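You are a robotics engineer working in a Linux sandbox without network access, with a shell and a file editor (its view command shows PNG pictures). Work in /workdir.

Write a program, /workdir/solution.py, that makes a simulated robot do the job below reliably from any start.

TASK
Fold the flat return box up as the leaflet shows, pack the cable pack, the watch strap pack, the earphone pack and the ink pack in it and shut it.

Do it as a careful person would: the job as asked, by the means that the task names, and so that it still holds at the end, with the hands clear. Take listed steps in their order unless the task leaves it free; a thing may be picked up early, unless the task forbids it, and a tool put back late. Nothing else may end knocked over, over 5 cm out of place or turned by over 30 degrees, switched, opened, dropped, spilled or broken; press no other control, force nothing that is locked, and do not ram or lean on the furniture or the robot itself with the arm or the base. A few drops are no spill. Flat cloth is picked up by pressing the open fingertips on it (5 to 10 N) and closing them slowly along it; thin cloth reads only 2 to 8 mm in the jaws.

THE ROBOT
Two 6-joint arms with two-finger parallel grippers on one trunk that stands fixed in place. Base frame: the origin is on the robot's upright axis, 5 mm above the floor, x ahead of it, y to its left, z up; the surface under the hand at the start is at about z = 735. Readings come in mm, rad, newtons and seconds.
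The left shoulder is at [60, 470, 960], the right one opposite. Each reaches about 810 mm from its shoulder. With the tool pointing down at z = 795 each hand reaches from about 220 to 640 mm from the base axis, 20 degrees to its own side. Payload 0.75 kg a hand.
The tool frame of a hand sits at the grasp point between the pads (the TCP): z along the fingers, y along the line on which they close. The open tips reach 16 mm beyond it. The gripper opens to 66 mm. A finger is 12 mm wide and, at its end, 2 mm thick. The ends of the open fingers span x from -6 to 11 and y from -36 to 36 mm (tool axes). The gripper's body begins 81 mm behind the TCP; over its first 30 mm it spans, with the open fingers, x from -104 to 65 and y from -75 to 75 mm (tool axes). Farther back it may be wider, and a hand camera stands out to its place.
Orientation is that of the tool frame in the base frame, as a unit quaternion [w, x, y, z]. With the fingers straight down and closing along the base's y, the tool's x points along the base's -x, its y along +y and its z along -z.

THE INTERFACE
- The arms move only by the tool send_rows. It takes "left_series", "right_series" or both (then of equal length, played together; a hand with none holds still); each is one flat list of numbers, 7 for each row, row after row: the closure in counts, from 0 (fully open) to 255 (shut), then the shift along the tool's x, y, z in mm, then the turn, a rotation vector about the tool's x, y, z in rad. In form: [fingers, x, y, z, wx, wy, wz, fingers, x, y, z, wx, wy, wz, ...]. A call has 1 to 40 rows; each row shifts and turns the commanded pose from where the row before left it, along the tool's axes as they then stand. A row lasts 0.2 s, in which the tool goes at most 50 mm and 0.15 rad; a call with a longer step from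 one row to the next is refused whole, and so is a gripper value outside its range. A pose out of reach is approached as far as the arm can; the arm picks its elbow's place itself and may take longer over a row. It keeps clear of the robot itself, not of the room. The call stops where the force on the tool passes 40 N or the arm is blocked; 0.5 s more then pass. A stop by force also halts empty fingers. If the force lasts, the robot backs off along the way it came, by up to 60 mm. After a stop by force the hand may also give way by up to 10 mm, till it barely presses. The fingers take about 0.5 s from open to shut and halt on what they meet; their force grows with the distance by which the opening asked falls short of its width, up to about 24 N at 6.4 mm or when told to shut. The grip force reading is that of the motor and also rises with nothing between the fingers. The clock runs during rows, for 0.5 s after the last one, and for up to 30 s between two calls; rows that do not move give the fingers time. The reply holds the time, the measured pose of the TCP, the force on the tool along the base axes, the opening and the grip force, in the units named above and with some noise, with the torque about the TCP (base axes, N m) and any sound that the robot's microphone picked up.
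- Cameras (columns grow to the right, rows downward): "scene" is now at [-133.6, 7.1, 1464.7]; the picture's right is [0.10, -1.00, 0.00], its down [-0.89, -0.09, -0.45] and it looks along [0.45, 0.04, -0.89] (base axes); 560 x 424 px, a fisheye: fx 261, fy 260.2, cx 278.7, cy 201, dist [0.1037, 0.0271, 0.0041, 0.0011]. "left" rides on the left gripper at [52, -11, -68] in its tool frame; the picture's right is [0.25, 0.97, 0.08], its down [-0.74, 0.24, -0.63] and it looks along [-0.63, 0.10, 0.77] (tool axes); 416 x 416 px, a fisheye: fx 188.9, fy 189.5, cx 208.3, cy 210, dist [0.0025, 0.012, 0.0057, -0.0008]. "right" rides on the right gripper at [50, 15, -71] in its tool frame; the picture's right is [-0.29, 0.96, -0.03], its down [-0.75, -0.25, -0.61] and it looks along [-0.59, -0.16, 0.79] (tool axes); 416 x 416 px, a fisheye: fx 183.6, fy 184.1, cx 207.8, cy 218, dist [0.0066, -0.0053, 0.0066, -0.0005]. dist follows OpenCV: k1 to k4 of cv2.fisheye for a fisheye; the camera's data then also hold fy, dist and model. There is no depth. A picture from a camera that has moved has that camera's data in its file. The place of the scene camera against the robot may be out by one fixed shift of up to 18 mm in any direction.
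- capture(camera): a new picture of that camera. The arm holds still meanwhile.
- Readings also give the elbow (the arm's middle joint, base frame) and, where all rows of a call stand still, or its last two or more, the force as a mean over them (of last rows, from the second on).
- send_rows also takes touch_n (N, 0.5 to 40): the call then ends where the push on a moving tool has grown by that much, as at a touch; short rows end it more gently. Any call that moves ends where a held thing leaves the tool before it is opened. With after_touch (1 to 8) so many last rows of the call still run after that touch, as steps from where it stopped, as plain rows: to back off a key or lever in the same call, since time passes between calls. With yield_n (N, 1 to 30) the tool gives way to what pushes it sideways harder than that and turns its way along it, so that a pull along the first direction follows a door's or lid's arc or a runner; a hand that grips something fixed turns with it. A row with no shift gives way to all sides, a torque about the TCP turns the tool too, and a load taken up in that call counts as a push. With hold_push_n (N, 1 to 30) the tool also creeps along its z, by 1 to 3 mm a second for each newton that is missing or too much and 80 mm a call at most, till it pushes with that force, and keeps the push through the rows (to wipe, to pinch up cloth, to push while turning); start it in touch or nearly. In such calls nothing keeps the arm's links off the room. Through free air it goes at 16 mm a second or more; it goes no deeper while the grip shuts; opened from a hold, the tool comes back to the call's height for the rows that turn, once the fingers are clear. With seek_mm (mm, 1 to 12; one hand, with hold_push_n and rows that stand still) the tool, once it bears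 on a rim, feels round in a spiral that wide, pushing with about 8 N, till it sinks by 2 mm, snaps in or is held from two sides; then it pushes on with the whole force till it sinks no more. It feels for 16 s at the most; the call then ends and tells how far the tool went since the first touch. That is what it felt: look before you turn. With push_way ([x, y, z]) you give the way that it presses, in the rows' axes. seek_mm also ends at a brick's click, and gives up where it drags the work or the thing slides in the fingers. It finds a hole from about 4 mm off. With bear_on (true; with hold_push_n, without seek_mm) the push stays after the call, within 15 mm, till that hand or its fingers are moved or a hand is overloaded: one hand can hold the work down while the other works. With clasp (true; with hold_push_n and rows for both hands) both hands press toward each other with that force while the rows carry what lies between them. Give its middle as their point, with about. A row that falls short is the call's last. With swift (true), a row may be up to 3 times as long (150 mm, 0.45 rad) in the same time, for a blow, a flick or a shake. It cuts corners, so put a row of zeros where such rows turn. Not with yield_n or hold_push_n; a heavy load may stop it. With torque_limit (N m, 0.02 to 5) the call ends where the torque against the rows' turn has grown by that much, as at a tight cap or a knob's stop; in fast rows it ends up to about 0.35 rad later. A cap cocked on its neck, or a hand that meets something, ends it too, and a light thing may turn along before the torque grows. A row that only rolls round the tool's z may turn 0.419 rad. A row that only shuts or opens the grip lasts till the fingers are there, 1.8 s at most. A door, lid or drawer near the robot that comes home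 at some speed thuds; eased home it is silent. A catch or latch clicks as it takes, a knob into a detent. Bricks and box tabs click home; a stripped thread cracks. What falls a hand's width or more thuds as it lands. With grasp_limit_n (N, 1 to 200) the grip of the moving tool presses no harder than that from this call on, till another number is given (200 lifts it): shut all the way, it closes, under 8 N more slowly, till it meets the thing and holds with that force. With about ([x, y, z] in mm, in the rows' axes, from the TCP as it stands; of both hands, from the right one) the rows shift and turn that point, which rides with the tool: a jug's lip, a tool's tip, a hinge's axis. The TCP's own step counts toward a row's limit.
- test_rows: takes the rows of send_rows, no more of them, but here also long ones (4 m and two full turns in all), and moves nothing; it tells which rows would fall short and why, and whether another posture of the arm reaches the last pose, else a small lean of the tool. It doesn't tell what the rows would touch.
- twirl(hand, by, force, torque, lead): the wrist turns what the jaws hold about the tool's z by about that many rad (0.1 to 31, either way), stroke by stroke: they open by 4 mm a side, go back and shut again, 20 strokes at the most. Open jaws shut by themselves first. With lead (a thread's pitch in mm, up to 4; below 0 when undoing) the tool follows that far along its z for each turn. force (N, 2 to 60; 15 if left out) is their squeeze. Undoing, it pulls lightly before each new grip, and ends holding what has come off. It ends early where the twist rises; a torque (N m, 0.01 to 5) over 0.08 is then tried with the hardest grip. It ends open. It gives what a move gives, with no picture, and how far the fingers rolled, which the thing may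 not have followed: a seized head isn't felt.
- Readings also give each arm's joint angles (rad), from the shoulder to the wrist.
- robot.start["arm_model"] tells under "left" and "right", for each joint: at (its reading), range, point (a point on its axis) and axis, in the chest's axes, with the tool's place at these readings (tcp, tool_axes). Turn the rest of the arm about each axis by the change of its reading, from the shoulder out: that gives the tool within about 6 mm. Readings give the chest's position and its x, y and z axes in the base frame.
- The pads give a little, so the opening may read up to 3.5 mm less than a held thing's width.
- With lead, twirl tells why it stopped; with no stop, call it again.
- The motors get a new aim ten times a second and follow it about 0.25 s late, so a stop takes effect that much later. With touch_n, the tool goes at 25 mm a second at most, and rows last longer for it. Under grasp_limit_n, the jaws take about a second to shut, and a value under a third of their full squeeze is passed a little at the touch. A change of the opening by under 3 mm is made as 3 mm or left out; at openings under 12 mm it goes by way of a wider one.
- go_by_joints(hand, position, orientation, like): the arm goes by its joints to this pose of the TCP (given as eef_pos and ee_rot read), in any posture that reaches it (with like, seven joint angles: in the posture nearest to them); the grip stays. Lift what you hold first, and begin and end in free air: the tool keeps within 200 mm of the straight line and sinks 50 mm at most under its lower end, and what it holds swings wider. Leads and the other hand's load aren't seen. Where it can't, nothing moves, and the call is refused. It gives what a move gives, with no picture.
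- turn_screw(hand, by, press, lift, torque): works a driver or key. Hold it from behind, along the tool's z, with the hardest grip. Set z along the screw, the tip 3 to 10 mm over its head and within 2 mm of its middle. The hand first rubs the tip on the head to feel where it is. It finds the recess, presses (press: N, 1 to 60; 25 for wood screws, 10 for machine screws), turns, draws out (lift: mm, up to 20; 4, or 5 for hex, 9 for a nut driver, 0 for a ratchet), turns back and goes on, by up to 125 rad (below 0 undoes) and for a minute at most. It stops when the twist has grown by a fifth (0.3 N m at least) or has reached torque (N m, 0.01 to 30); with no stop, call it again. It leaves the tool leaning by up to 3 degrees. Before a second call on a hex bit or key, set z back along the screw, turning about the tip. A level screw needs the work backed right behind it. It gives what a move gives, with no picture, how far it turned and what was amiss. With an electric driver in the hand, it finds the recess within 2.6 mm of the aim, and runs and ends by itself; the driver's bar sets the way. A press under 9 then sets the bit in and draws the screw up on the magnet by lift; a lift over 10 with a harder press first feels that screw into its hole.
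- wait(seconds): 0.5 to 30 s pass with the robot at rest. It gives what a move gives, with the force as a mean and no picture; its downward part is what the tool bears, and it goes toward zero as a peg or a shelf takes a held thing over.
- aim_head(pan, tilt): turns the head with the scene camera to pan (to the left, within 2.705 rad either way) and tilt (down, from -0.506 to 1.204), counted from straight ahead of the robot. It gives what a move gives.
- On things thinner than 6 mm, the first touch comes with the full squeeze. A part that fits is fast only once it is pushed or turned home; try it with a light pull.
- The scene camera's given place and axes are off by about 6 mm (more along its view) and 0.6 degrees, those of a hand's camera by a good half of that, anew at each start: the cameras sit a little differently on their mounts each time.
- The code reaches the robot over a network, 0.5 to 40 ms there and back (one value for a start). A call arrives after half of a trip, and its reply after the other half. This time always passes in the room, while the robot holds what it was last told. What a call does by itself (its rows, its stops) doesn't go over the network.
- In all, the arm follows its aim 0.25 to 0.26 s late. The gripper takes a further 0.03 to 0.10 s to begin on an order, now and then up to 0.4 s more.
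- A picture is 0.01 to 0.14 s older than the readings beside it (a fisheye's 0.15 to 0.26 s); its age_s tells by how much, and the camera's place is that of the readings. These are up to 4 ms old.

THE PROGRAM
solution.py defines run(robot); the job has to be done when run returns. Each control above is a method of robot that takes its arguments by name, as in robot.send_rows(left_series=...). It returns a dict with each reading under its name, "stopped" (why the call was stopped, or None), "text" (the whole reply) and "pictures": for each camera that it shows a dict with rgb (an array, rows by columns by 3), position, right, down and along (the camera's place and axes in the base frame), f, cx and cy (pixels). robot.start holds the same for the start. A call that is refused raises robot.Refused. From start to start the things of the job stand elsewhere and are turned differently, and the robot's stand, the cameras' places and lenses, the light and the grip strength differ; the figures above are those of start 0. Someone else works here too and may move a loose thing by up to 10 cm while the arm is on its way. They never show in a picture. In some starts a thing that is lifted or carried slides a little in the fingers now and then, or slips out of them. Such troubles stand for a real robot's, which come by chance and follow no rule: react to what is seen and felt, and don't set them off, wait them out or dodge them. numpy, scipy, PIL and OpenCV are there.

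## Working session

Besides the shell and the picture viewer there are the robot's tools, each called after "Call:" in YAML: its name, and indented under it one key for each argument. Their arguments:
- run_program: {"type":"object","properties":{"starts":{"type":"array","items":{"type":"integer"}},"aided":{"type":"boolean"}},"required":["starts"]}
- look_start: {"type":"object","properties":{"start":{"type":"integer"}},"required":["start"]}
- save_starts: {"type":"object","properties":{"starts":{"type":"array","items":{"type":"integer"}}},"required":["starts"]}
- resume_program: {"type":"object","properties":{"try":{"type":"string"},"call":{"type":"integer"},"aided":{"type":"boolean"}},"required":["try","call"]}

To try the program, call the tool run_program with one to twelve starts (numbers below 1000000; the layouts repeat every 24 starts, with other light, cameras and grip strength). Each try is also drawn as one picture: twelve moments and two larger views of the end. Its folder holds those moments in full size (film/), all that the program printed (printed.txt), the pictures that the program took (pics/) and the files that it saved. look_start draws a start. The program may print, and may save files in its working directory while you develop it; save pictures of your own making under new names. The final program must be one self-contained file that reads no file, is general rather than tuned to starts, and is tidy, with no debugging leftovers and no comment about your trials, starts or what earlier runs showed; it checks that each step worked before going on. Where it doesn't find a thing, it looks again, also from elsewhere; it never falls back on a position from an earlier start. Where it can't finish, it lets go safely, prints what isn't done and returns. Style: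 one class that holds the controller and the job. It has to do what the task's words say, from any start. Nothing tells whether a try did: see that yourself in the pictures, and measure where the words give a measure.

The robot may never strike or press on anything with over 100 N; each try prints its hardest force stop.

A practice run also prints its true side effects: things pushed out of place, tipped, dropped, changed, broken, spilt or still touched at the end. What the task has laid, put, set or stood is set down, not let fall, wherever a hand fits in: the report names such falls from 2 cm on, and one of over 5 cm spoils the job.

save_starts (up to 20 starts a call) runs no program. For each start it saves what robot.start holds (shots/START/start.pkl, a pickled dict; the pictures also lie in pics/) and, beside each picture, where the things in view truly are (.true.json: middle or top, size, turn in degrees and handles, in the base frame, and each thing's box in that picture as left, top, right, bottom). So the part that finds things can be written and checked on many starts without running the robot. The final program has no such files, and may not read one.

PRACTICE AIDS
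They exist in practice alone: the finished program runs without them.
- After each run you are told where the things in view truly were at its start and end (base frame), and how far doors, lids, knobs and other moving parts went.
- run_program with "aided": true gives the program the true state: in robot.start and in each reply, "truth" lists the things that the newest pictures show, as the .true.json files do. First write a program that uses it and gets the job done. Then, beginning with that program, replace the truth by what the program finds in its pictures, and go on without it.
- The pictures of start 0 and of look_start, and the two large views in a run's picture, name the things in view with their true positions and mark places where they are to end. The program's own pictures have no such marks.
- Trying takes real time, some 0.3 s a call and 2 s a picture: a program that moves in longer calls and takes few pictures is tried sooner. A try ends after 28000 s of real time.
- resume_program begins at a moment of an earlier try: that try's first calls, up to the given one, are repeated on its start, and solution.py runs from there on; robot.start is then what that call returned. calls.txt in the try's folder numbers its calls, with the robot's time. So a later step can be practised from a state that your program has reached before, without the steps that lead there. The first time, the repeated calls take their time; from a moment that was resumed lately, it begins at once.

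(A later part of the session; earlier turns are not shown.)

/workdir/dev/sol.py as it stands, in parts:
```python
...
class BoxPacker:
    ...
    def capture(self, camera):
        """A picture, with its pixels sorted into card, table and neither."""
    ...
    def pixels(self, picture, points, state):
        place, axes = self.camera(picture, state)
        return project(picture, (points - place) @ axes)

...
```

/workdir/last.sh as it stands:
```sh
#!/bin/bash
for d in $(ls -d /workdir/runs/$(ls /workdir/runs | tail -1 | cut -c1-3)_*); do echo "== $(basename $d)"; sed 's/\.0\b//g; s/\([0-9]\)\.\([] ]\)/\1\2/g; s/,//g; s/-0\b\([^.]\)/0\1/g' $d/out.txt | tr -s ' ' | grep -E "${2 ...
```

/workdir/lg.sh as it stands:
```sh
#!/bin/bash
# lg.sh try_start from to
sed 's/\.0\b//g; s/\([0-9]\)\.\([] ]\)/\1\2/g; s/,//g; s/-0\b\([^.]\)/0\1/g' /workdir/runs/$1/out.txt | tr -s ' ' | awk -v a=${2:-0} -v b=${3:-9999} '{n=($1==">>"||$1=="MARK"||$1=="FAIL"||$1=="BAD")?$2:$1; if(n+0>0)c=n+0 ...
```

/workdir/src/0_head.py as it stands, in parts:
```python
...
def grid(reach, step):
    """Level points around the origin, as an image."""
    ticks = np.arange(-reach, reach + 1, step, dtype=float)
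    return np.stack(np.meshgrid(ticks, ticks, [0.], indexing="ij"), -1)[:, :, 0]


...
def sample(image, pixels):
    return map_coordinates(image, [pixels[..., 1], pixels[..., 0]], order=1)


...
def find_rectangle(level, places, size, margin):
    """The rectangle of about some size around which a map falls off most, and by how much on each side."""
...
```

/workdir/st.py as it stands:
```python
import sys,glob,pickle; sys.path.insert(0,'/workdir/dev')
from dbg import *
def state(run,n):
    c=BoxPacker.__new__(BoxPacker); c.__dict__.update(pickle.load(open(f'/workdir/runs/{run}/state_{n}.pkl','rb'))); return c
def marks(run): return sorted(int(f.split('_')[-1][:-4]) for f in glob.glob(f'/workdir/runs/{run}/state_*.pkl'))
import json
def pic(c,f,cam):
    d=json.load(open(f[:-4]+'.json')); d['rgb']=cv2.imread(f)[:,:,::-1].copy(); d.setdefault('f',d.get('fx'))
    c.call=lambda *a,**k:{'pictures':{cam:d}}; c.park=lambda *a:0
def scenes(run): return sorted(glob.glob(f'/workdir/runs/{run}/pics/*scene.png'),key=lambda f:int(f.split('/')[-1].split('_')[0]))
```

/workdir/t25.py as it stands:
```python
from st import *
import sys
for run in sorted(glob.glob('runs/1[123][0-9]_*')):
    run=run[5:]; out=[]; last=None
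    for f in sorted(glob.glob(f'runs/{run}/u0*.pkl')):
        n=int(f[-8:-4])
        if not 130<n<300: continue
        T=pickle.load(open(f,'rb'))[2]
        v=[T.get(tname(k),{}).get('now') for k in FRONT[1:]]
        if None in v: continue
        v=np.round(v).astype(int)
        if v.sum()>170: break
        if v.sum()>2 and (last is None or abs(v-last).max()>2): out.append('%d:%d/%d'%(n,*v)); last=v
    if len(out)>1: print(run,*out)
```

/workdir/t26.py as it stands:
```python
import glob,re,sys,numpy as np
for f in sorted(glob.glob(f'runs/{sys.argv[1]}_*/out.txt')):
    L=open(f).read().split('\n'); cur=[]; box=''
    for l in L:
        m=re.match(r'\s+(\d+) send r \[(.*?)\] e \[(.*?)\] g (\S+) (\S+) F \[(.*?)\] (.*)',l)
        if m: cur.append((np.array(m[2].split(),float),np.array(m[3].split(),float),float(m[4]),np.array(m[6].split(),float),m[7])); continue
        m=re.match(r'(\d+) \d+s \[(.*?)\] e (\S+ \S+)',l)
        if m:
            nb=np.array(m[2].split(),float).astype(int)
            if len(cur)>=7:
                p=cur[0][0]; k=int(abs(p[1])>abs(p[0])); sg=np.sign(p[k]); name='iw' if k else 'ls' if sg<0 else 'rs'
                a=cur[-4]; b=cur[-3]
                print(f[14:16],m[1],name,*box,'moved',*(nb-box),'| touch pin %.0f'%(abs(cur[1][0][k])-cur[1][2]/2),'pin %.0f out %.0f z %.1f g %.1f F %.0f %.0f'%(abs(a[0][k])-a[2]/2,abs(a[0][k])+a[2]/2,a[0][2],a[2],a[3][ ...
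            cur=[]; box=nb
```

Call:
run_program:
  starts: [48,49,55,51,60,58]
  aided: true

```text
start 48: the program ran to its end; ended at 1185 s after 560 calls; force stops 1, the hardest at 44 N; side effects: none; picture: runs/140_start48/film.png
truly, at the start (base frame, mm): flat return box middle [328.0, -184.0, 737.0], turned -73.0 degrees; cable pack middle [410.0, 170.0, 748.0], turned -80.0 degrees; flat return box inside top [330.0, -183.0, 738.0], turned -73.0 degrees; watch strap pack middle [404.0, 101.0, 747.0], turned -84.0 degrees; earphone pack middle [311.0, 173.0, 749.0], turned -91.0 degrees; ink pack middle [325.0, 89.0, 749.0], turned 40.0 degrees; flat return box back wall middle [416.0, -157.0, 737.0], turned to -0.0 degrees (shut 90.0, open 0.0); goods tray middle [362.0, 147.0, 741.0], turned -86.0 degrees; flat return box right back ear middle [447.0, -261.0, 737.0], turned to 0.0 degrees (shut 90.0, open 0.0); flat return box right side middle [360.0, -288.0, 737.0], turned to 0.0 degrees (shut 90.0, open 0.0); flat return box left back ear middle [384.0, -53.0, 737.0], turned to 0.0 degrees (shut 90.0, open 0.0); flat return box left side middle [297.0, -79.0, 737.0], turned to 0.0 degrees (shut 90.0, open 0.0); flat return box lid middle [499.0, -132.0, 737.0], turned to 0.0 degrees (shut 90.0, open 0.0); flat return box front wall middle [241.0, -210.0, 737.0], turned to -0.0 degrees (shut 90.0, open 0.0); flat return box right lid wing middle [530.0, -225.0, 737.0], turned to 0.0 degrees (shut 90.0, open 0.0); flat return box wall top middle [216.0, -218.0, 737.0], turned to -0.0 degrees (shut 90.0, open 0.0)
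truly, at the end (base frame, mm): flat return box middle [422.0, -306.0, 737.0], turned -123.0 degrees; flat return box inside top [423.0, -307.0, 738.0], turned -123.0 degrees; earphone pack middle [421.0, -362.0, 748.0], turned -34.0 degrees; ink pack middle [427.0, -250.0, 748.0], turned 150.0 degrees; flat return box right lid wing middle [381.0, -375.0, 770.0], turned to 95.0 degrees (shut 90.0, open 0.0); flat return box right side middle [375.0, -379.0, 760.0], turned to 89.2 degrees (shut 90.0, open 0.0); flat return box right back ear middle [444.0, -393.0, 760.0], turned to 89.3 degrees (shut 90.0, open 0.0); flat return box lid middle [428.0, -310.0, 786.0], turned to 89.3 degrees (shut 90.0, open 0.0); goods tray middle [362.0, 147.0, 741.0], turned -86.0 degrees; flat return box wall top middle [366.0, -270.0, 782.0], turned to 85.2 degrees (shut 90.0, open 0.0); flat return box lid flap middle [373.0, -274.0, 772.0], turned to 89.3 degrees (shut 90.0, open 0.0); flat return box back wall middle [481.0, -344.0, 760.0], turned to 86.9 degrees (shut 90.0, open 0.0); flat return box inner wall middle [369.0, -272.0, 760.0], turned to 93.8 degrees (shut 90.0, open 0.0); flat return box front wall middle [363.0, -268.0, 760.0], turned to 89.4 degrees (shut 90.0, open 0.0); flat return box left side middle [469.0, -233.0, 760.0], turned to 89.2 degrees (shut 90.0, open 0.0); red t-shirt middle [569.0, 383.0, 772.0], its own corners (two of the hem, then the upper outer ends) [[501.0, 388.0, 741.0], [562.0, 383.0, 741.0], [606.0, 294.0, 744.0], [510.0, 444.0, 741.0]], the middle of its top edge [672.0, 363.0, 741.0], 19% lying open
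truly, parts that move: flat return box back wall turns from 90 (shut) to 0 (open) degrees: -0 at the start, -1.1 to 90.6 on the way, 86.9 at the end; flat return box right back ear turns from 90 (shut) to 0 (open) degrees: 0 at the start, -22.7 to 151.9 on the way, 89.3 at the end; flat return box right side turns from 90 (shut) to 0 (open) degrees: 0 at the start, 0 to 145.9 on the way, 89.2 at the end; flat return box left back ear turns from 90 (shut) to 0 (open) degrees: 0 at the start, -27.9 to 151.3 on the way, 89.3 at the end; flat return box left side turns from 90 (shut) to 0 (open) degrees: 0 at the start, 0 to 146.6 on the way, 89.2 at the end; flat return box lid turns from 90 (shut) to 0 (open) degrees: 0 at the start, -5.4 to 92.7 on the way, 89.3 at the end; flat return box front wall turns from 90 (shut) to 0 (open) degrees: -0 at the start, -0.5 to 90.6 on the way, 89.4 at the end; flat return box right lid wing turns from 90 (shut) to 0 (open) degrees: 0 at the start, 0 to 172 on the way, 95 at the end

start 49: the program ran to its end; ended at 1191 s after 573 calls; force stops 0; side effects: none; picture: runs/140_start49/film.png
truly, at the start (base frame, mm): flat return box middle [343.0, -191.0, 744.0], turned -106.0 degrees; cable pack middle [370.0, 58.0, 756.0], turned -146.0 degrees; flat return box inside top [345.0, -192.0, 745.0], turned -106.0 degrees; watch strap pack middle [375.0, 141.0, 756.0], turned -53.0 degrees; earphone pack middle [481.0, 36.0, 756.0], turned -149.0 degrees; ink pack middle [484.0, 135.0, 756.0], turned -168.0 degrees; goods tray middle [422.0, 88.0, 748.0], turned 82.0 degrees; flat return box left front ear middle [282.0, -61.0, 744.0], turned to -0.0 degrees (shut 90.0, open 0.0); flat return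 box front wall middle [255.0, -166.0, 744.0], turned to -0.0 degrees (shut 90.0, open 0.0); flat return box left side middle [373.0, -86.0, 744.0], turned to 0.0 degrees (shut 90.0, open 0.0); flat return box wall top middle [230.0, -159.0, 744.0], turned to -0.0 degrees (shut 90.0, open 0.0); flat return box inner wall middle [205.0, -153.0, 744.0], turned to -0.0 degrees (shut 90.0, open 0.0); flat return box right side middle [314.0, -296.0, 744.0], turned to 0.0 degrees (shut 90.0, open 0.0); flat return box right front ear middle [223.0, -271.0, 744.0], turned to -0.0 degrees (shut 90.0, open 0.0); flat return box back wall middle [432.0, -216.0, 744.0], turned to -0.0 degrees (shut 90.0, open 0.0); flat return box left back ear middle [460.0, -111.0, 744.0], turned to 0.0 degrees (shut 90.0, open 0.0)
truly, at the end (base frame, mm): cable pack middle [477.0, -281.0, 755.0], turned -30.0 degrees; flat return box inside top [434.0, -300.0, 745.0], turned -122.0 degrees; ink pack middle [431.0, -247.0, 755.0], turned -30.0 degrees; flat return box right lid wing middle [393.0, -369.0, 776.0], turned to 93.7 degrees (shut 90.0, open 0.0); flat return box right side middle [386.0, -372.0, 767.0], turned to 89.5 degrees (shut 90.0, open 0.0); flat return box lid middle [439.0, -303.0, 793.0], turned to 89.5 degrees (shut 90.0, open 0.0); flat return box wall top middle [377.0, -263.0, 789.0], turned to 88.1 degrees (shut 90.0, open 0.0); flat return box lid flap middle [384.0, -268.0, 779.0], turned to 89.2 degrees (shut 90.0, open 0.0); flat return box inner wall middle [380.0, -265.0, 767.0], turned to 91.0 degrees (shut 90.0, open 0.0); flat return box front wall middle [374.0, -262.0, 767.0], turned to 89.3 degrees (shut 90.0, open 0.0); goods tray middle [416.0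, 88.0, 748.0], turned 82.0 degrees; flat return box left back ear middle [521.0, -282.0, 767.0], turned to 89.3 degrees (shut 90.0, open 0.0); flat return box left lid wing middle [479.0, -232.0, 776.0], turned to 92.2 degrees (shut 90.0, open 0.0); flat return box left side middle [479.0, -225.0, 767.0], turned to 89.5 degrees (shut 90.0, open 0.0)
truly, parts that move: flat return box left front ear turns from 90 (shut) to 0 (open) degrees: -0 at the start, -27.9 to 153.1 on the way, 89.6 at the end; flat return box front wall turns from 90 (shut) to 0 (open) degrees: -0 at the start, -0.1 to 90.7 on the way, 89.3 at the end; flat return box left side turns from 90 (shut) to 0 (open) degrees: 0 at the start, 0 to 146.5 on the way, 89.5 at the end; flat return box wall top turns from 90 (shut) to 0 (open) degrees: -0 at the start, -1.5 to 90.5 on the way, 88.1 at the end; flat return box inner wall turns from 90 (shut) to 0 (open) degrees: -0 at the start, -0.1 to 127.1 on the way, 91 at the end; flat return box right side turns from 90 (shut) to 0 (open) degrees: 0 at the start, 0 to 147.3 on the way, 89.5 at the end; flat return box right front ear turns from 90 (shut) to 0 (open) degrees: -0 at the start, -31 to 153.4 on the way, 89.6 at the end; flat return box back wall turns from 90 (shut) to 0 (open) degrees: -0 at the start, -0.8 to 90.6 on the way, 86.9 at the end

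start 55: the program ran to its end; ended at 1313 s after 659 calls; force stops 0; side effects: none; picture: runs/140_start55/film.png
truly, at the start (base frame, mm): flat return box middle [479.0, -287.0, 745.0], turned 165.0 degrees; cable pack middle [437.0, 9.0, 757.0], turned -157.0 degrees; flat return box inside top [479.0, -289.0, 747.0], turned 165.0 degrees; watch strap pack middle [438.0, 94.0, 757.0], turned -55.0 degrees; earphone pack middle [544.0, 22.0, 758.0], turned 133.0 degrees; ink pack middle [533.0, 102.0, 758.0], turned 10.0 degrees; flat return box right front ear middle [398.0, -168.0, 745.0], turned to -0.0 degrees (shut 90.0, open 0.0); flat return box right side middle [374.0, -259.0, 745.0], turned to 0.0 degrees (shut 90.0, open 0.0); goods tray middle [484.0, 44.0, 750.0], turned 95.0 degrees; flat return box front wall middle [502.0, -198.0, 745.0], turned to -0.0 degrees (shut 90.0, open 0.0); flat return box wall top middle [509.0, -173.0, 745.0], turned to -0.0 degrees (shut 90.0, open 0.0); flat return box inner wall middle [515.0, -148.0, 745.0], turned to 0.0 degrees (shut 90.0, open 0.0); flat return box right back ear middle [351.0, -348.0, 745.0], turned to 0.0 degrees (shut 90.0, open 0.0); flat return box back wall middle [456.0, -376.0, 745.0], turned to -0.0 degrees (shut 90.0, open 0.0); flat return box left front ear middle [609.0, -223.0, 745.0], turned to -0.0 degrees (shut 90.0, open 0.0); flat return box right lid wing middle [338.0, -437.0, 745.0], turned to 0.0 degrees (shut 90.0, open 0.0)
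truly, at the end (base frame, mm): cable pack middle [484.0, -298.0, 756.0], turned -29.0 degrees; flat return box inside top [434.0, -297.0, 747.0], turned -123.0 degrees; earphone pack middle [429.0, -352.0, 757.0], turned 145.0 degrees; ink pack middle [448.0, -268.0, 757.0], turned 147.0 degrees; flat return box right lid wing middle [392.0, -366.0, 775.0], turned to 95.2 degrees (shut 90.0, open 0.0); flat return box right side middle [385.0, -369.0, 768.0], turned to 89.5 degrees (shut 90.0, open 0.0); flat return box right back ear middle [454.0, -383.0, 768.0], turned to 89.3 degrees (shut 90.0, open 0.0); flat return box lid middle [438.0, -300.0, 792.0], turned to 91.5 degrees (shut 90.0, open 0.0); flat return box wall top middle [377.0, -260.0, 790.0], turned to 90.0 degrees (shut 90.0, open 0.0); flat return box lid flap middle [384.0, -265.0, 775.0], turned to 87.8 degrees (shut 90.0, open 0.0); flat return box back wall middle [491.0, -334.0, 768.0], turned to 87.1 degrees (shut 90.0, open 0.0); flat return box inner wall middle [380.0, -262.0, 768.0], turned to 89.1 degrees (shut 90.0, open 0.0); flat return box front wall middle [374.0, -258.0, 768.0], turned to 89.3 degrees (shut 90.0, open 0.0); flat return box left back ear middle [521.0, -280.0, 768.0], turned to 89.3 degrees (shut 90.0, open 0.0); flat return box left lid wing middle [479.0, -231.0, 775.0], turned to 94.8 degrees (shut 90.0, open 0.0); flat return box left side middle [479.0, -223.0, 768.0], turned to 89.5 degrees (shut 90.0, open 0.0)
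truly, parts that move: flat return box right front ear turns from 90 (shut) to 0 (open) degrees: -0 at the start, -21.7 to 153.6 on the way, 89.6 at the end; flat return box right side turns from 90 (shut) to 0 (open) degrees: 0 at the start, 0 to 143.7 on the way, 89.5 at the end; flat return box front wall turns from 90 (shut) to 0 (open) degrees: -0 at the start, -0.1 to 90.7 on the way, 89.3 at the end; flat return box wall top turns from 90 (shut) to 0 (open) degrees: -0 at the start, -0 to 92.1 on the way, 90 at the end; flat return box inner wall turns from 90 (shut) to 0 (open) degrees: 0 at the start, -0.2 to 123.8 on the way, 89.1 at the end; flat return box right back ear turns from 90 (shut) to 0 (open) degrees: 0 at the start, -21.7 to 152 on the way, 89.3 at the end; flat return box back wall turns from 90 (shut) to 0 (open) degrees: -0 at the start, -0.7 to 90.6 on the way, 87.1 at the end; flat return box left front ear turns from 90 (shut) to 0 (open) degrees: -0 at the start, -25 to 152.4 on the way, 89.6 at the end

start 51: the program ran to its end; ended at 1256 s after 601 calls; force stops 0; side effects: none; picture: runs/140_start51/film.png
truly, at the start (base frame, mm): flat return box middle [336.0, -150.0, 745.0], turned 178.0 degrees; cable pack middle [326.0, 67.0, 756.0], turned 176.0 degrees; flat return box inside top [336.0, -151.0, 746.0], turned 178.0 degrees; watch strap pack middle [352.0, 150.0, 756.0], turned -91.0 degrees; earphone pack middle [420.0, 80.0, 758.0], turned -179.0 degrees; ink pack middle [449.0, 161.0, 757.0], turned -91.0 degrees; flat return box right side middle [227.0, -147.0, 745.0], turned to 0.0 degrees (shut 90.0, open 0.0); goods tray middle [391.0, 103.0, 749.0], turned 88.0 degrees; flat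 return box right front ear middle [230.0, -52.0, 745.0], turned to -0.0 degrees (shut 90.0, open 0.0); flat return box front wall middle [339.0, -58.0, 745.0], turned to -0.0 degrees (shut 90.0, open 0.0); flat return box wall top middle [340.0, -32.0, 745.0], turned to -0.0 degrees (shut 90.0, open 0.0); flat return box inner wall middle [340.0, -7.0, 745.0], turned to 0.0 degrees (shut 90.0, open 0.0); flat return box right back ear middle [225.0, -238.0, 745.0], turned to 0.0 degrees (shut 90.0, open 0.0); flat return box back wall middle [334.0, -242.0, 745.0], turned to -0.0 degrees (shut 90.0, open 0.0); flat return box left side middle [445.0, -153.0, 745.0], turned to 0.0 degrees (shut 90.0, open 0.0); flat return box left front ear middle [448.0, -59.0, 745.0], turned to -0.0 degrees (shut 90.0, open 0.0)
truly, at the end (base frame, mm): flat return box middle [431.0, -304.0, 745.0], turned -123.0 degrees; ink pack middle [430.0, -258.0, 756.0], turned -30.0 degrees; flat return box right lid wing middle [389.0, -373.0, 779.0], turned to 95.3 degrees (shut 90.0, open 0.0); flat return box right side middle [383.0, -377.0, 767.0], turned to 89.3 degrees (shut 90.0, open 0.0); flat return box lid middle [437.0, -308.0, 795.0], turned to 88.4 degrees (shut 90.0, open 0.0); flat return box wall top middle [375.0, -268.0, 790.0], turned to 87.6 degrees (shut 90.0, open 0.0); flat return box lid flap middle [382.0, -273.0, 782.0], turned to 89.9 degrees (shut 90.0, open 0.0); flat return box inner wall middle [378.0, -270.0, 768.0], turned to 91.5 degrees (shut 90.0, open 0.0); flat return box front wall middle [372.0, -266.0, 767.0], turned to 89.3 degrees (shut 90.0, open 0.0); goods tray middle [387.0, 101.0, 749.0], turned 89.0 degrees; flat return box left side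 middle [478.0, -232.0, 767.0], turned to 89.5 degrees (shut 90.0, open 0.0); red t-shirt middle [627.0, 353.0, 780.0], its own corners (two of the hem, then the upper outer ends) [[560.0, 364.0, 748.0], [620.0, 354.0, 749.0], [655.0, 261.0, 750.0], [574.0, 419.0, 748.0]], the middle of its top edge [727.0, 323.0, 749.0], 19% lying open; returns basket middle [635.0, 344.0, 773.0], turned -94.0 degrees
truly, parts that move: flat return box right side turns from 90 (shut) to 0 (open) degrees: 0 at the start, 0 to 144.9 on the way, 89.3 at the end; flat return box right front ear turns from 90 (shut) to 0 (open) degrees: -0 at the start, -24.8 to 154.4 on the way, 89.6 at the end; flat return box front wall turns from 90 (shut) to 0 (open) degrees: -0 at the start, -0.2 to 90.7 on the way, 89.3 at the end; flat return box wall top turns from 90 (shut) to 0 (open) degrees: -0 at the start, -2.9 to 89.1 on the way, 87.6 at the end; flat return box inner wall turns from 90 (shut) to 0 (open) degrees: 0 at the start, 0 to 127.9 on the way, 91.5 at the end; flat return box right back ear turns from 90 (shut) to 0 (open) degrees: 0 at the start, -24.7 to 152.2 on the way, 89.3 at the end; flat return box back wall turns from 90 (shut) to 0 (open) degrees: -0 at the start, -1.1 to 90.6 on the way, 86.8 at the end; flat return box left side turns from 90 (shut) to 0 (open) degrees: 0 at the start, 0 to 146.5 on the way, 89.5 at the end

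start 60: the program ran to its end; ended at 1202 s after 563 calls; force stops 0; side effects: none; picture: runs/140_start60/film.png
truly, at the start (base frame, mm): flat return box middle [344.0, -212.0, 739.0], turned 178.0 degrees; cable pack middle [387.0, 178.0, 751.0], turned 19.0 degrees; flat return box inside top [344.0, -214.0, 740.0], turned 178.0 degrees; watch strap pack middle [409.0, 99.0, 750.0], turned 111.0 degrees; earphone pack middle [281.0, 157.0, 752.0], turned 93.0 degrees; ink pack middle [289.0, 90.0, 750.0], turned 150.0 degrees; flat return box front wall middle [348.0, -121.0, 739.0], turned to -0.0 degrees (shut 90.0, open 0.0); flat return box wall top middle [349.0, -95.0, 739.0], turned to -0.0 degrees (shut 90.0, open 0.0); flat return box inner wall middle [349.0, -69.0, 739.0], turned to 0.0 degrees (shut 90.0, open 0.0); flat return box right front ear middle [239.0, -114.0, 739.0], turned to -0.0 degrees (shut 90.0, open 0.0); flat return box left front ear middle [457.0, -122.0, 739.0], turned to -0.0 degrees (shut 90.0, open 0.0); flat return box right side middle [235.0, -209.0, 739.0], turned to 0.0 degrees (shut 90.0, open 0.0); flat return box left side middle [453.0, -216.0, 739.0], turned to 0.0 degrees (shut 90.0, open 0.0); goods tray middle [335.0, 132.0, 743.0], turned -81.0 degrees; flat return box back wall middle [341.0, -304.0, 739.0], turned to -0.0 degrees (shut 90.0, open 0.0); flat return box right back ear middle [232.0, -300.0, 739.0], turned to 0.0 degrees (shut 90.0, open 0.0)
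truly, at the end (base frame, mm): flat return box middle [437.0, -297.0, 739.0], turned -123.0 degrees; earphone pack middle [436.0, -351.0, 751.0], turned 146.0 degrees; ink pack middle [439.0, -248.0, 749.0], turned -30.0 degrees; flat return box right lid wing middle [397.0, -366.0, 772.0], turned to 96.3 degrees (shut 90.0, open 0.0); flat return box right side middle [391.0, -370.0, 762.0], turned to 89.9 degrees (shut 90.0, open 0.0); flat return box right back ear middle [460.0, -384.0, 761.0], turned to 89.3 degrees (shut 90.0, open 0.0); flat return box lid middle [444.0, -301.0, 788.0], turned to 89.1 degrees (shut 90.0, open 0.0); goods tray middle [329.0, 138.0, 743.0], turned -81.0 degrees; flat return box wall top middle [382.0, -261.0, 784.0], turned to 87.1 degrees (shut 90.0, open 0.0); flat return box lid flap middle [389.0, -266.0, 775.0], turned to 89.5 degrees (shut 90.0, open 0.0); flat return box back wall middle [497.0, -335.0, 762.0], turned to 86.9 degrees (shut 90.0, open 0.0); flat return box inner wall middle [385.0, -263.0, 762.0], turned to 92.0 degrees (shut 90.0, open 0.0); flat return box front wall middle [379.0, -260.0, 762.0], turned to 89.3 degrees (shut 90.0, open 0.0); flat return box left back ear middle [526.0, -281.0, 762.0], turned to 89.3 degrees (shut 90.0, open 0.0); flat return box left side middle [484.0, -224.0, 762.0], turned to 89.5 degrees (shut 90.0, open 0.0); red t-shirt middle [603.0, 343.0, 774.0], its own corners (two of the hem, then the upper outer ends) [[536.0, 351.0, 743.0], [596.0, 343.0, 743.0], [635.0, 252.0, 746.0], [548.0, 406.0, 742.0]], the middle of its top edge [705.0, 317.0, 743.0], 18% lying open
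truly, parts that move: flat return box front wall turns from 90 (shut) to 0 (open) degrees: -0 at the start, -0.1 to 90.6 on the way, 89.3 at the end; flat return box wall top turns from 90 (shut) to 0 (open) degrees: -0 at the start, -1.2 to 89.3 on the way, 87.1 at the end; flat return box inner wall turns from 90 (shut) to 0 (open) degrees: 0 at the start, -0.1 to 125.7 on the way, 92 at the end; flat return box right front ear turns from 90 (shut) to 0 (open) degrees: -0 at the start, -24.1 to 153.5 on the way, 89.6 at the end; flat return box left front ear turns from 90 (shut) to 0 (open) degrees: -0 at the start, -23.1 to 152.2 on the way, 89.6 at the end; flat return box right side turns from 90 (shut) to 0 (open) degrees: 0 at the start, 0 to 144.6 on the way, 89.9 at the end; flat return box left side turns from 90 (shut) to 0 (open) degrees: 0 at the start, 0 to 144.3 on the way, 89.5 at the end; flat return box back wall turns from 90 (shut) to 0 (open) degrees: -0 at the start, -1.6 to 90.6 on the way, 86.9 at the end

start 58: the program ran to its end; ended at 73 s after 39 calls; force stops 0; side effects: none; picture: runs/140_start58/film.png
truly, at the start (base frame, mm): flat return box middle [336.0, -281.0, 734.0], turned -57.0 degrees; cable pack middle [353.0, 91.0, 745.0], turned 114.0 degrees; flat return box inside top [337.0, -280.0, 736.0], turned -57.0 degrees; watch strap pack middle [392.0, 7.0, 746.0], turned 148.0 degrees; earphone pack middle [290.0, 37.0, 746.0], turned -76.0 degrees; ink pack middle [322.0, -28.0, 746.0], turned -178.0 degrees; goods tray middle [339.0, 31.0, 739.0], turned -66.0 degrees; flat return box back wall middle [413.0, -231.0, 734.0], turned to -0.0 degrees (shut 90.0, open 0.0); flat return box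 left side middle [277.0, -189.0, 734.0], turned to 0.0 degrees (shut 90.0, open 0.0); flat return box front wall middle [258.0, -331.0, 734.0], turned to -0.0 degrees (shut 90.0, open 0.0); flat return box left back ear middle [353.0, -140.0, 734.0], turned to 0.0 degrees (shut 90.0, open 0.0); flat return box wall top middle [237.0, -345.0, 734.0], turned to -0.0 degrees (shut 90.0, open 0.0); flat return box right side middle [395.0, -373.0, 734.0], turned to 0.0 degrees (shut 90.0, open 0.0); flat return box left front ear middle [197.0, -240.0, 734.0], turned to -0.0 degrees (shut 90.0, open 0.0); flat return box right back ear middle [471.0, -323.0, 734.0], turned to 0.0 degrees (shut 90.0, open 0.0); flat return box inner wall middle [215.0, -358.0, 734.0], turned to 0.0 degrees (shut 90.0, open 0.0)
truly, at the end (base frame, mm): flat return box middle [336.0, -281.0, 734.0], turned -57.0 degrees; cable pack middle [353.0, 91.0, 745.0], turned 114.0 degrees; flat return box inside top [337.0, -280.0, 736.0], turned -57.0 degrees; watch strap pack middle [392.0, 7.0, 746.0], turned 148.0 degrees; earphone pack middle [290.0, 37.0, 746.0], turned -76.0 degrees; ink pack middle [322.0, -28.0, 746.0], turned -178.0 degrees; flat return box right front ear middle [315.0, -424.0, 734.0], turned to -0.0 degrees (shut 90.0, open 0.0); flat return box right side middle [395.0, -373.0, 734.0], turned to 0.0 degrees (shut 90.0, open 0.0); flat return box front wall middle [258.0, -331.0, 734.0], turned to -0.0 degrees (shut 90.0, open 0.0); flat return box wall top middle [237.0, -345.0, 734.0], turned to -0.0 degrees (shut 90.0, open 0.0); flat return box inner wall middle [215.0, -358.0, 734.0], turned to 0.0 degrees (shut 90.0, open 0.0); flat return box right back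 ear middle [471.0, -323.0, 734.0], turned to 0.0 degrees (shut 90.0, open 0.0); goods tray middle [339.0, 31.0, 739.0], turned -66.0 degrees; flat return box back wall middle [413.0, -231.0, 734.0], turned to -0.0 degrees (shut 90.0, open 0.0); flat return box left front ear middle [197.0, -240.0, 734.0], turned to -0.0 degrees (shut 90.0, open 0.0); red t-shirt middle [607.0, 239.0, 769.0], its own corners (two of the hem, then the upper outer ends) [[539.0, 244.0, 738.0], [601.0, 239.0, 738.0], [644.0, 150.0, 742.0], [549.0, 300.0, 738.0]], the middle of its top edge [710.0, 218.0, 738.0], 18% lying open
truly, parts that move: flat return box back wall turns from 90 (shut) to 0 (open) degrees: -0 at the start, -0 to -0 on the way, -0 at the end; flat return box left side turns from 90 (shut) to 0 (open) degrees: 0 at the start, 0 to 0 on the way, 0 at the end; flat return box front wall turns from 90 (shut) to 0 (open) degrees: -0 at the start, -0 to -0 on the way, -0 at the end; flat return box left back ear turns from 90 (shut) to 0 (open) degrees: 0 at the start, 0 to 0 on the way, 0 at the end; flat return box wall top turns from 90 (shut) to 0 (open) degrees: -0 at the start, -0 to -0 on the way, -0 at the end; flat return box right side turns from 90 (shut) to 0 (open) degrees: 0 at the start, 0 to 0 on the way, 0 at the end; flat return box left front ear turns from 90 (shut) to 0 (open) degrees: -0 at the start, -0 to -0 on the way, -0 at the end; flat return box right back ear turns from 90 (shut) to 0 (open) degrees: 0 at the start, 0 to 0 on the way, 0 at the end
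```

```bash
cd /workdir; ./last.sh 40 'finish|FAIL|BAD|>>|:|TIGHT' | grep -v 'LEFT$\|click click\|TIGHT None' | cut -c1-200; python t25.py | grep ^140; python t26.py 140 | grep -v ' rs '
```

```text
== 140_start48
 >> 115 send stopped in row 23 (right hand): the force on the tool passed its limit at 44 N (the readings are from after the stop)
inner wall: it slipped from the fingers
MARK 560 finish 1185
== 140_start49
watch strap pack: it slipped from the fingers
MARK 573 finish 1190
== 140_start51
MARK 601 finish 1256
== 140_start55
ink pack: a finger is blocked
ink pack: a finger is blocked
 BAD 627 survey 26/0
MARK 659 finish 1312
== 140_start58
FAIL 39 RuntimeError("the tray isn't to be seen") [('steps' 77) ('prepare' 1498) ('make_room' 1319) ('find_tray' 863) ('require' 255)]
== 140_start60
 BAD 260 survey 53/65
watch strap pack: it slipped from the fingers
MARK 563 finish 1202
48 104 ls 431 -301 -10 moved 7 1 0 | touch pin 81 pin 81 out 130 z -2.3 g 48.8 F -1 32 | end g 43 F 25 50
48 182 iw 366 -306 9 moved 0 1 -1 | touch pin 114 pin 116 out 165 z -3.1 g 48.8 F 4 30 | end g 35 F 28 36
49 120 ls 428 -302 -9 moved 10 1 0 | touch pin 79 pin 79 out 128 z 1.7 g 48.4 F 0 25 | end g 42 F 24 49
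49 191 iw 365 -304 10 moved 1 0 0 | touch pin 114 pin 118 out 165 z 1.4 g 46.8 F 6 27 | end g 44 F 23 45
51 133 ls 430 -299 -10 moved 6 2 1 | touch pin 80 pin 81 out 130 z -1.3 g 49.3 F -2 26 | end g 42 F 25 50
51 205 iw 366 -304 10 moved 0 0 0 | touch pin 114 pin 123 out 165 z -2.5 g 42.2 F 7 24 | end g 40 F 21 46
55 118 ls 429 -299 -10 moved 7 1 0 | touch pin 79 pin 80 out 130 z 1.9 g 50.2 F 1 28 | end g 42 F 24 49
55 188 iw 365 -301 10 moved 0 0 0 | touch pin 112 pin 116 out 165 z 1.7 g 48.5 F 5 24 | end g 44 F 22 42
60 123 ls 429 -301 -10 moved 11 0 -1 | touch pin 77 pin 79 out 129 z -0.0 g 49.7 F 4 27 | end g 42 F 22 49
60 189 iw 364 -302 9 moved 0 0 0 | touch pin 112 pin 117 out 166 z -0.5 g 49.0 F 8 30 | end g 44 F 20 42
```

```bash
cd /workdir && ./lg.sh 140_start55 440 660 | cut -c1-150; cat > t29.py <<'E'
from st import *
run='140_start58'; c=state(run,39); f=scenes(run)[-1]; pic(c,f,SCENE)
p=c.capture(SCENE)
places = vec(400, 60, c.state[BOX_Z] + TRAY_HEIGHT / 2) + grid(420, 3)[32:-32]
shade = sample((.9 - p["light"].clip(.63, .9)) / .27, c.pixels(p, places, c.state))
tray, drops = find_rectangle(shade, places, TRAY, 12); print(tray,drops,c.hues[SCENE])
px=c.pixels(p,places,c.state); rgb=np.dstack([sample(p['rgb'][:,:,k],px) for k in (2,1,0)])
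print('light',np.median(p['rgb'][:,:,1]/p['light']))
im=np.hstack([rgb[::-1,::-1],np.dstack([np.uint8(255*shade[::-1,::-1])]*3)])
cv2.imwrite('v/a.png',np.vstack([p['rgb'][:300,:,::-1],im[:,:560]]))
E
python t29.py
```

```text
440 930s cable [-29 26] [39 60]
444 940s [ 320 -157 -175] e 0 0 0 206/0 wt=84(79) iw=95(100) lbe=90(84) rw=91(95)
480 995s watch [ 37 -28] [30 62]
484 1005s [ 320 -156 -175] e 1 0 0 202/0 wt=84(79) iw=95(100) lbe=90(84) rw=91(95)
521 1063s earph [43 25] [41 47]
525 1073s [ 320 -156 -175] e 1 0 0 200/0 wt=84(79) iw=95(100) rbe=89(84) lbe=90(84) rw=91(95)
ink pack: a finger is blocked
ink pack: a finger is blocked
599 1176s ink p [-37 -20] [40 53]
MARK 599 pack_all 1176
601 1179s [ 321 -136 -173] e -2 -1 0 133/0 wt=84(79) iw=95(100) rbe=89(84) lbe=90(84) rw=91(95)
 BAD 627 survey 26/0
629 1241s [ 319 -133 -174] e 151/0 wt=84(79) iw=95(100) bw=87(87) lid=90(93) flap=88(87) rw=91(95)
MARK 634 shut 1255
639 1269s [ 432 -299 -123] e 115/0 wt=84(90) iw=95(89)
658 1308s [ 433 -299 -123] e 109/2 wt=84(90) iw=95(89) lid=89(92)
MARK 659 finish 1312
TIGHT None
[354.6 -23.7 739.6 115.  171.  252.2] [0.3 0.1 0.2 0.3] [np.float32(-0.31641188), np.float32(0.1404275), np.float32(0.24714771)]
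light 59.872525843364116
```

View /workdir/v/a.png

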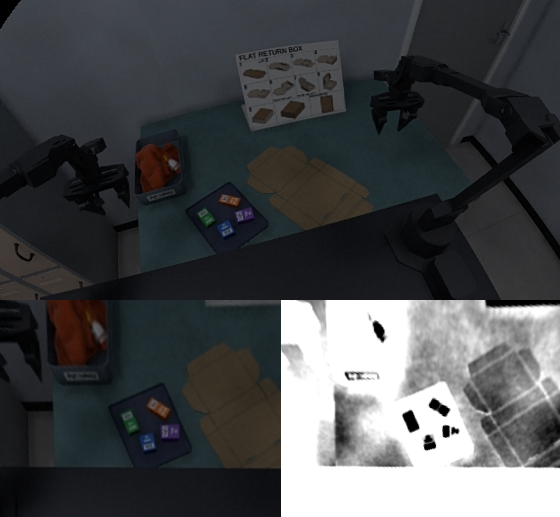

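Call:
save_starts:
  starts: [100,101,102,103,104,105,106,107,108,109,110,111,112,113,114,115,116,117,118,119]

```text
shots/100: start.pkl, pics/000_scene.true.json, pics/000_right.true.json, pics/000_left.true.json
shots/101: start.pkl, pics/000_scene.true.json, pics/000_right.true.json, pics/000_left.true.json
shots/102: start.pkl, pics/000_scene.true.json, pics/000_right.true.json, pics/000_left.true.json
shots/103: start.pkl, pics/000_scene.true.json, pics/000_right.true.json, pics/000_left.true.json
shots/104: start.pkl, pics/000_scene.true.json, pics/000_right.true.json, pics/000_left.true.json
shots/105: start.pkl, pics/000_scene.true.json, pics/000_right.true.json, pics/000_left.true.json
shots/106: start.pkl, pics/000_scene.true.json, pics/000_right.true.json, pics/000_left.true.json
shots/107: start.pkl, pics/000_scene.true.json, pics/000_right.true.json, pics/000_left.true.json
shots/108: start.pkl, pics/000_scene.true.json, pics/000_right.true.json, pics/000_left.true.json
shots/109: start.pkl, pics/000_scene.true.json, pics/000_right.true.json, pics/000_left.true.json
shots/110: start.pkl, pics/000_scene.true.json, pics/000_right.true.json, pics/000_left.true.json
shots/111: start.pkl, pics/000_scene.true.json, pics/000_right.true.json, pics/000_left.true.json
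shots/112: start.pkl, pics/000_scene.true.json, pics/000_right.true.json, pics/000_left.true.json
shots/113: start.pkl, pics/000_scene.true.json, pics/000_right.true.json, pics/000_left.true.json
shots/114: start.pkl, pics/000_scene.true.json, pics/000_right.true.json, pics/000_left.true.json
shots/115: start.pkl, pics/000_scene.true.json, pics/000_right.true.json, pics/000_left.true.json
shots/116: start.pkl, pics/000_scene.true.json, pics/000_right.true.json, pics/000_left.true.json
shots/117: start.pkl, pics/000_scene.true.json, pics/000_right.true.json, pics/000_left.true.json
shots/118: start.pkl, pics/000_scene.true.json, pics/000_right.true.json, pics/000_left.true.json
shots/119: start.pkl, pics/000_scene.true.json, pics/000_right.true.json, pics/000_left.true.json
```

Call:
save_starts:
  starts: [120,121,122,123,124,125,126,127,128,129,130,131,132,133,134,135,136,137,138,139]

```text
shots/120: start.pkl, pics/000_scene.true.json, pics/000_right.true.json, pics/000_left.true.json
shots/121: start.pkl, pics/000_scene.true.json, pics/000_right.true.json, pics/000_left.true.json
shots/122: start.pkl, pics/000_scene.true.json, pics/000_right.true.json, pics/000_left.true.json
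shots/123: start.pkl, pics/000_scene.true.json, pics/000_right.true.json, pics/000_left.true.json
shots/124: start.pkl, pics/000_scene.true.json, pics/000_right.true.json, pics/000_left.true.json
shots/125: start.pkl, pics/000_scene.true.json, pics/000_right.true.json, pics/000_left.true.json
shots/126: start.pkl, pics/000_scene.true.json, pics/000_right.true.json, pics/000_left.true.json
shots/127: start.pkl, pics/000_scene.true.json, pics/000_right.true.json, pics/000_left.true.json
shots/128: start.pkl, pics/000_scene.true.json, pics/000_right.true.json, pics/000_left.true.json
shots/129: start.pkl, pics/000_scene.true.json, pics/000_right.true.json, pics/000_left.true.json
shots/130: start.pkl, pics/000_scene.true.json, pics/000_right.true.json, pics/000_left.true.json
shots/131: start.pkl, pics/000_scene.true.json, pics/000_right.true.json, pics/000_left.true.json
shots/132: start.pkl, pics/000_scene.true.json, pics/000_right.true.json, pics/000_left.true.json
shots/133: start.pkl, pics/000_scene.true.json, pics/000_right.true.json, pics/000_left.true.json
shots/134: start.pkl, pics/000_scene.true.json, pics/000_right.true.json, pics/000_left.true.json
shots/135: start.pkl, pics/000_scene.true.json, pics/000_right.true.json, pics/000_left.true.json
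shots/136: start.pkl, pics/000_scene.true.json, pics/000_right.true.json, pics/000_left.true.json
shots/137: start.pkl, pics/000_scene.true.json, pics/000_right.true.json, pics/000_left.true.json
shots/138: start.pkl, pics/000_scene.true.json, pics/000_right.true.json, pics/000_left.true.json
shots/139: start.pkl, pics/000_scene.true.json, pics/000_right.true.json, pics/000_left.true.json
```

Call:
save_starts:
  starts: [140,141,142,143,144,145,146,147,148,149,150,151,152,153,154,155,156,157,158,58]

```text
shots/140: start.pkl, pics/000_scene.true.json, pics/000_right.true.json, pics/000_left.true.json
shots/141: start.pkl, pics/000_scene.true.json, pics/000_right.true.json, pics/000_left.true.json
shots/142: start.pkl, pics/000_scene.true.json, pics/000_right.true.json, pics/000_left.true.json
shots/143: start.pkl, pics/000_scene.true.json, pics/000_right.true.json, pics/000_left.true.json
shots/144: start.pkl, pics/000_scene.true.json, pics/000_right.true.json, pics/000_left.true.json
shots/145: start.pkl, pics/000_scene.true.json, pics/000_right.true.json, pics/000_left.true.json
shots/146: start.pkl, pics/000_scene.true.json, pics/000_right.true.json, pics/000_left.true.json
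shots/147: start.pkl, pics/000_scene.true.json, pics/000_right.true.json, pics/000_left.true.json
shots/148: start.pkl, pics/000_scene.true.json, pics/000_right.true.json, pics/000_left.true.json
shots/149: start.pkl, pics/000_scene.true.json, pics/000_right.true.json, pics/000_left.true.json
shots/150: start.pkl, pics/000_scene.true.json, pics/000_right.true.json, pics/000_left.true.json
shots/151: start.pkl, pics/000_scene.true.json, pics/000_right.true.json, pics/000_left.true.json
shots/152: start.pkl, pics/000_scene.true.json, pics/000_right.true.json, pics/000_left.true.json
shots/153: start.pkl, pics/000_scene.true.json, pics/000_right.true.json, pics/000_left.true.json
shots/154: start.pkl, pics/000_scene.true.json, pics/000_right.true.json, pics/000_left.true.json
shots/155: start.pkl, pics/000_scene.true.json, pics/000_right.true.json, pics/000_left.true.json
shots/156: start.pkl, pics/000_scene.true.json, pics/000_right.true.json, pics/000_left.true.json
shots/157: start.pkl, pics/000_scene.true.json, pics/000_right.true.json, pics/000_left.true.json
shots/158: start.pkl, pics/000_scene.true.json, pics/000_right.true.json, pics/000_left.true.json
shots/58: start.pkl, pics/000_scene.true.json, pics/000_right.true.json, pics/000_left.true.json
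```

```bash
cd /workdir && cat > t30.py <<'E'
import glob,cv2,numpy as np
R={}
for d in glob.glob('shots/*'):
    s=int(d[6:])
    for cam in ('scene','right','left'):
        im=cv2.imread(glob.glob(f'{d}/pics/*_{cam}.png')[0]).astype(np.float32); sm=cv2.GaussianBlur(im,(0,0),2)+3
        b,g,r=cv2.split(sm); w=np.log(r/g); m=(w<np.percentile(w,3)+.08)
        n=cv2.GaussianBlur(im,(0,0),.7)+3; wn=np.log(n[...,2]/n[...,1])
        R[s,cam]=(np.median(g[m]),np.median(w[m]),np.median(np.log(g/b)[m]),1.48*np.median(abs(wn-w)[m]))
for cam in ('scene','right','left'):
    for k,name in enumerate(('level','warmth','yellow','noise')):
        L=sorted((v[k],s) for (s,c),v in R.items() if c==cam)
        f=lambda l:' '.join(('%d:%.0f' if k==0 else '%d:%.2f' if k<3 else '%d:%.3f')%(s,v) for v,s in l)
        print(cam,name,f(L[:4]) if k<3 else '','| med %.2f |'%L[len(L)//2][0],f(L[-4:]))
E
python t30.py
```

```text
scene level 58:43 123:54 146:63 156:66 | med 91.07 | 151:116 116:119 147:122 122:126
scene warmth 107:-0.56 128:-0.52 9:-0.48 145:-0.46 | med -0.31 | 115:-0.20 155:-0.20 121:-0.19 123:-0.17
scene yellow 10:-0.13 4:-0.10 17:-0.08 121:-0.08 | med 0.12 | 14:0.27 128:0.27 154:0.27 109:0.29
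scene noise  | med 0.01 | 112:0.014 153:0.014 128:0.015 126:0.016
right level 153:65 123:79 108:81 156:82 | med 106.10 | 107:135 18:141 147:150 2:161
right warmth 3:-0.44 157:-0.43 9:-0.43 110:-0.43 | med -0.30 | 20:-0.19 117:-0.19 142:-0.16 108:-0.15
right yellow 137:-0.12 23:-0.06 121:-0.06 10:-0.05 | med 0.09 | 128:0.22 108:0.24 154:0.26 109:0.29
right noise  | med 0.01 | 135:0.013 58:0.014 106:0.014 153:0.015
left level 17:44 116:59 156:73 123:73 | med 107.60 | 147:136 10:139 107:142 18:142
left warmth 139:-0.52 110:-0.50 9:-0.47 157:-0.47 | med -0.29 | 17:-0.18 150:-0.18 118:-0.16 116:-0.05
left yellow 137:-0.10 10:-0.09 17:-0.09 16:-0.08 | med 0.09 | 128:0.22 154:0.24 7:0.27 102:0.27
left noise  | med 0.01 | 116:0.012 154:0.013 128:0.013 123:0.017
```

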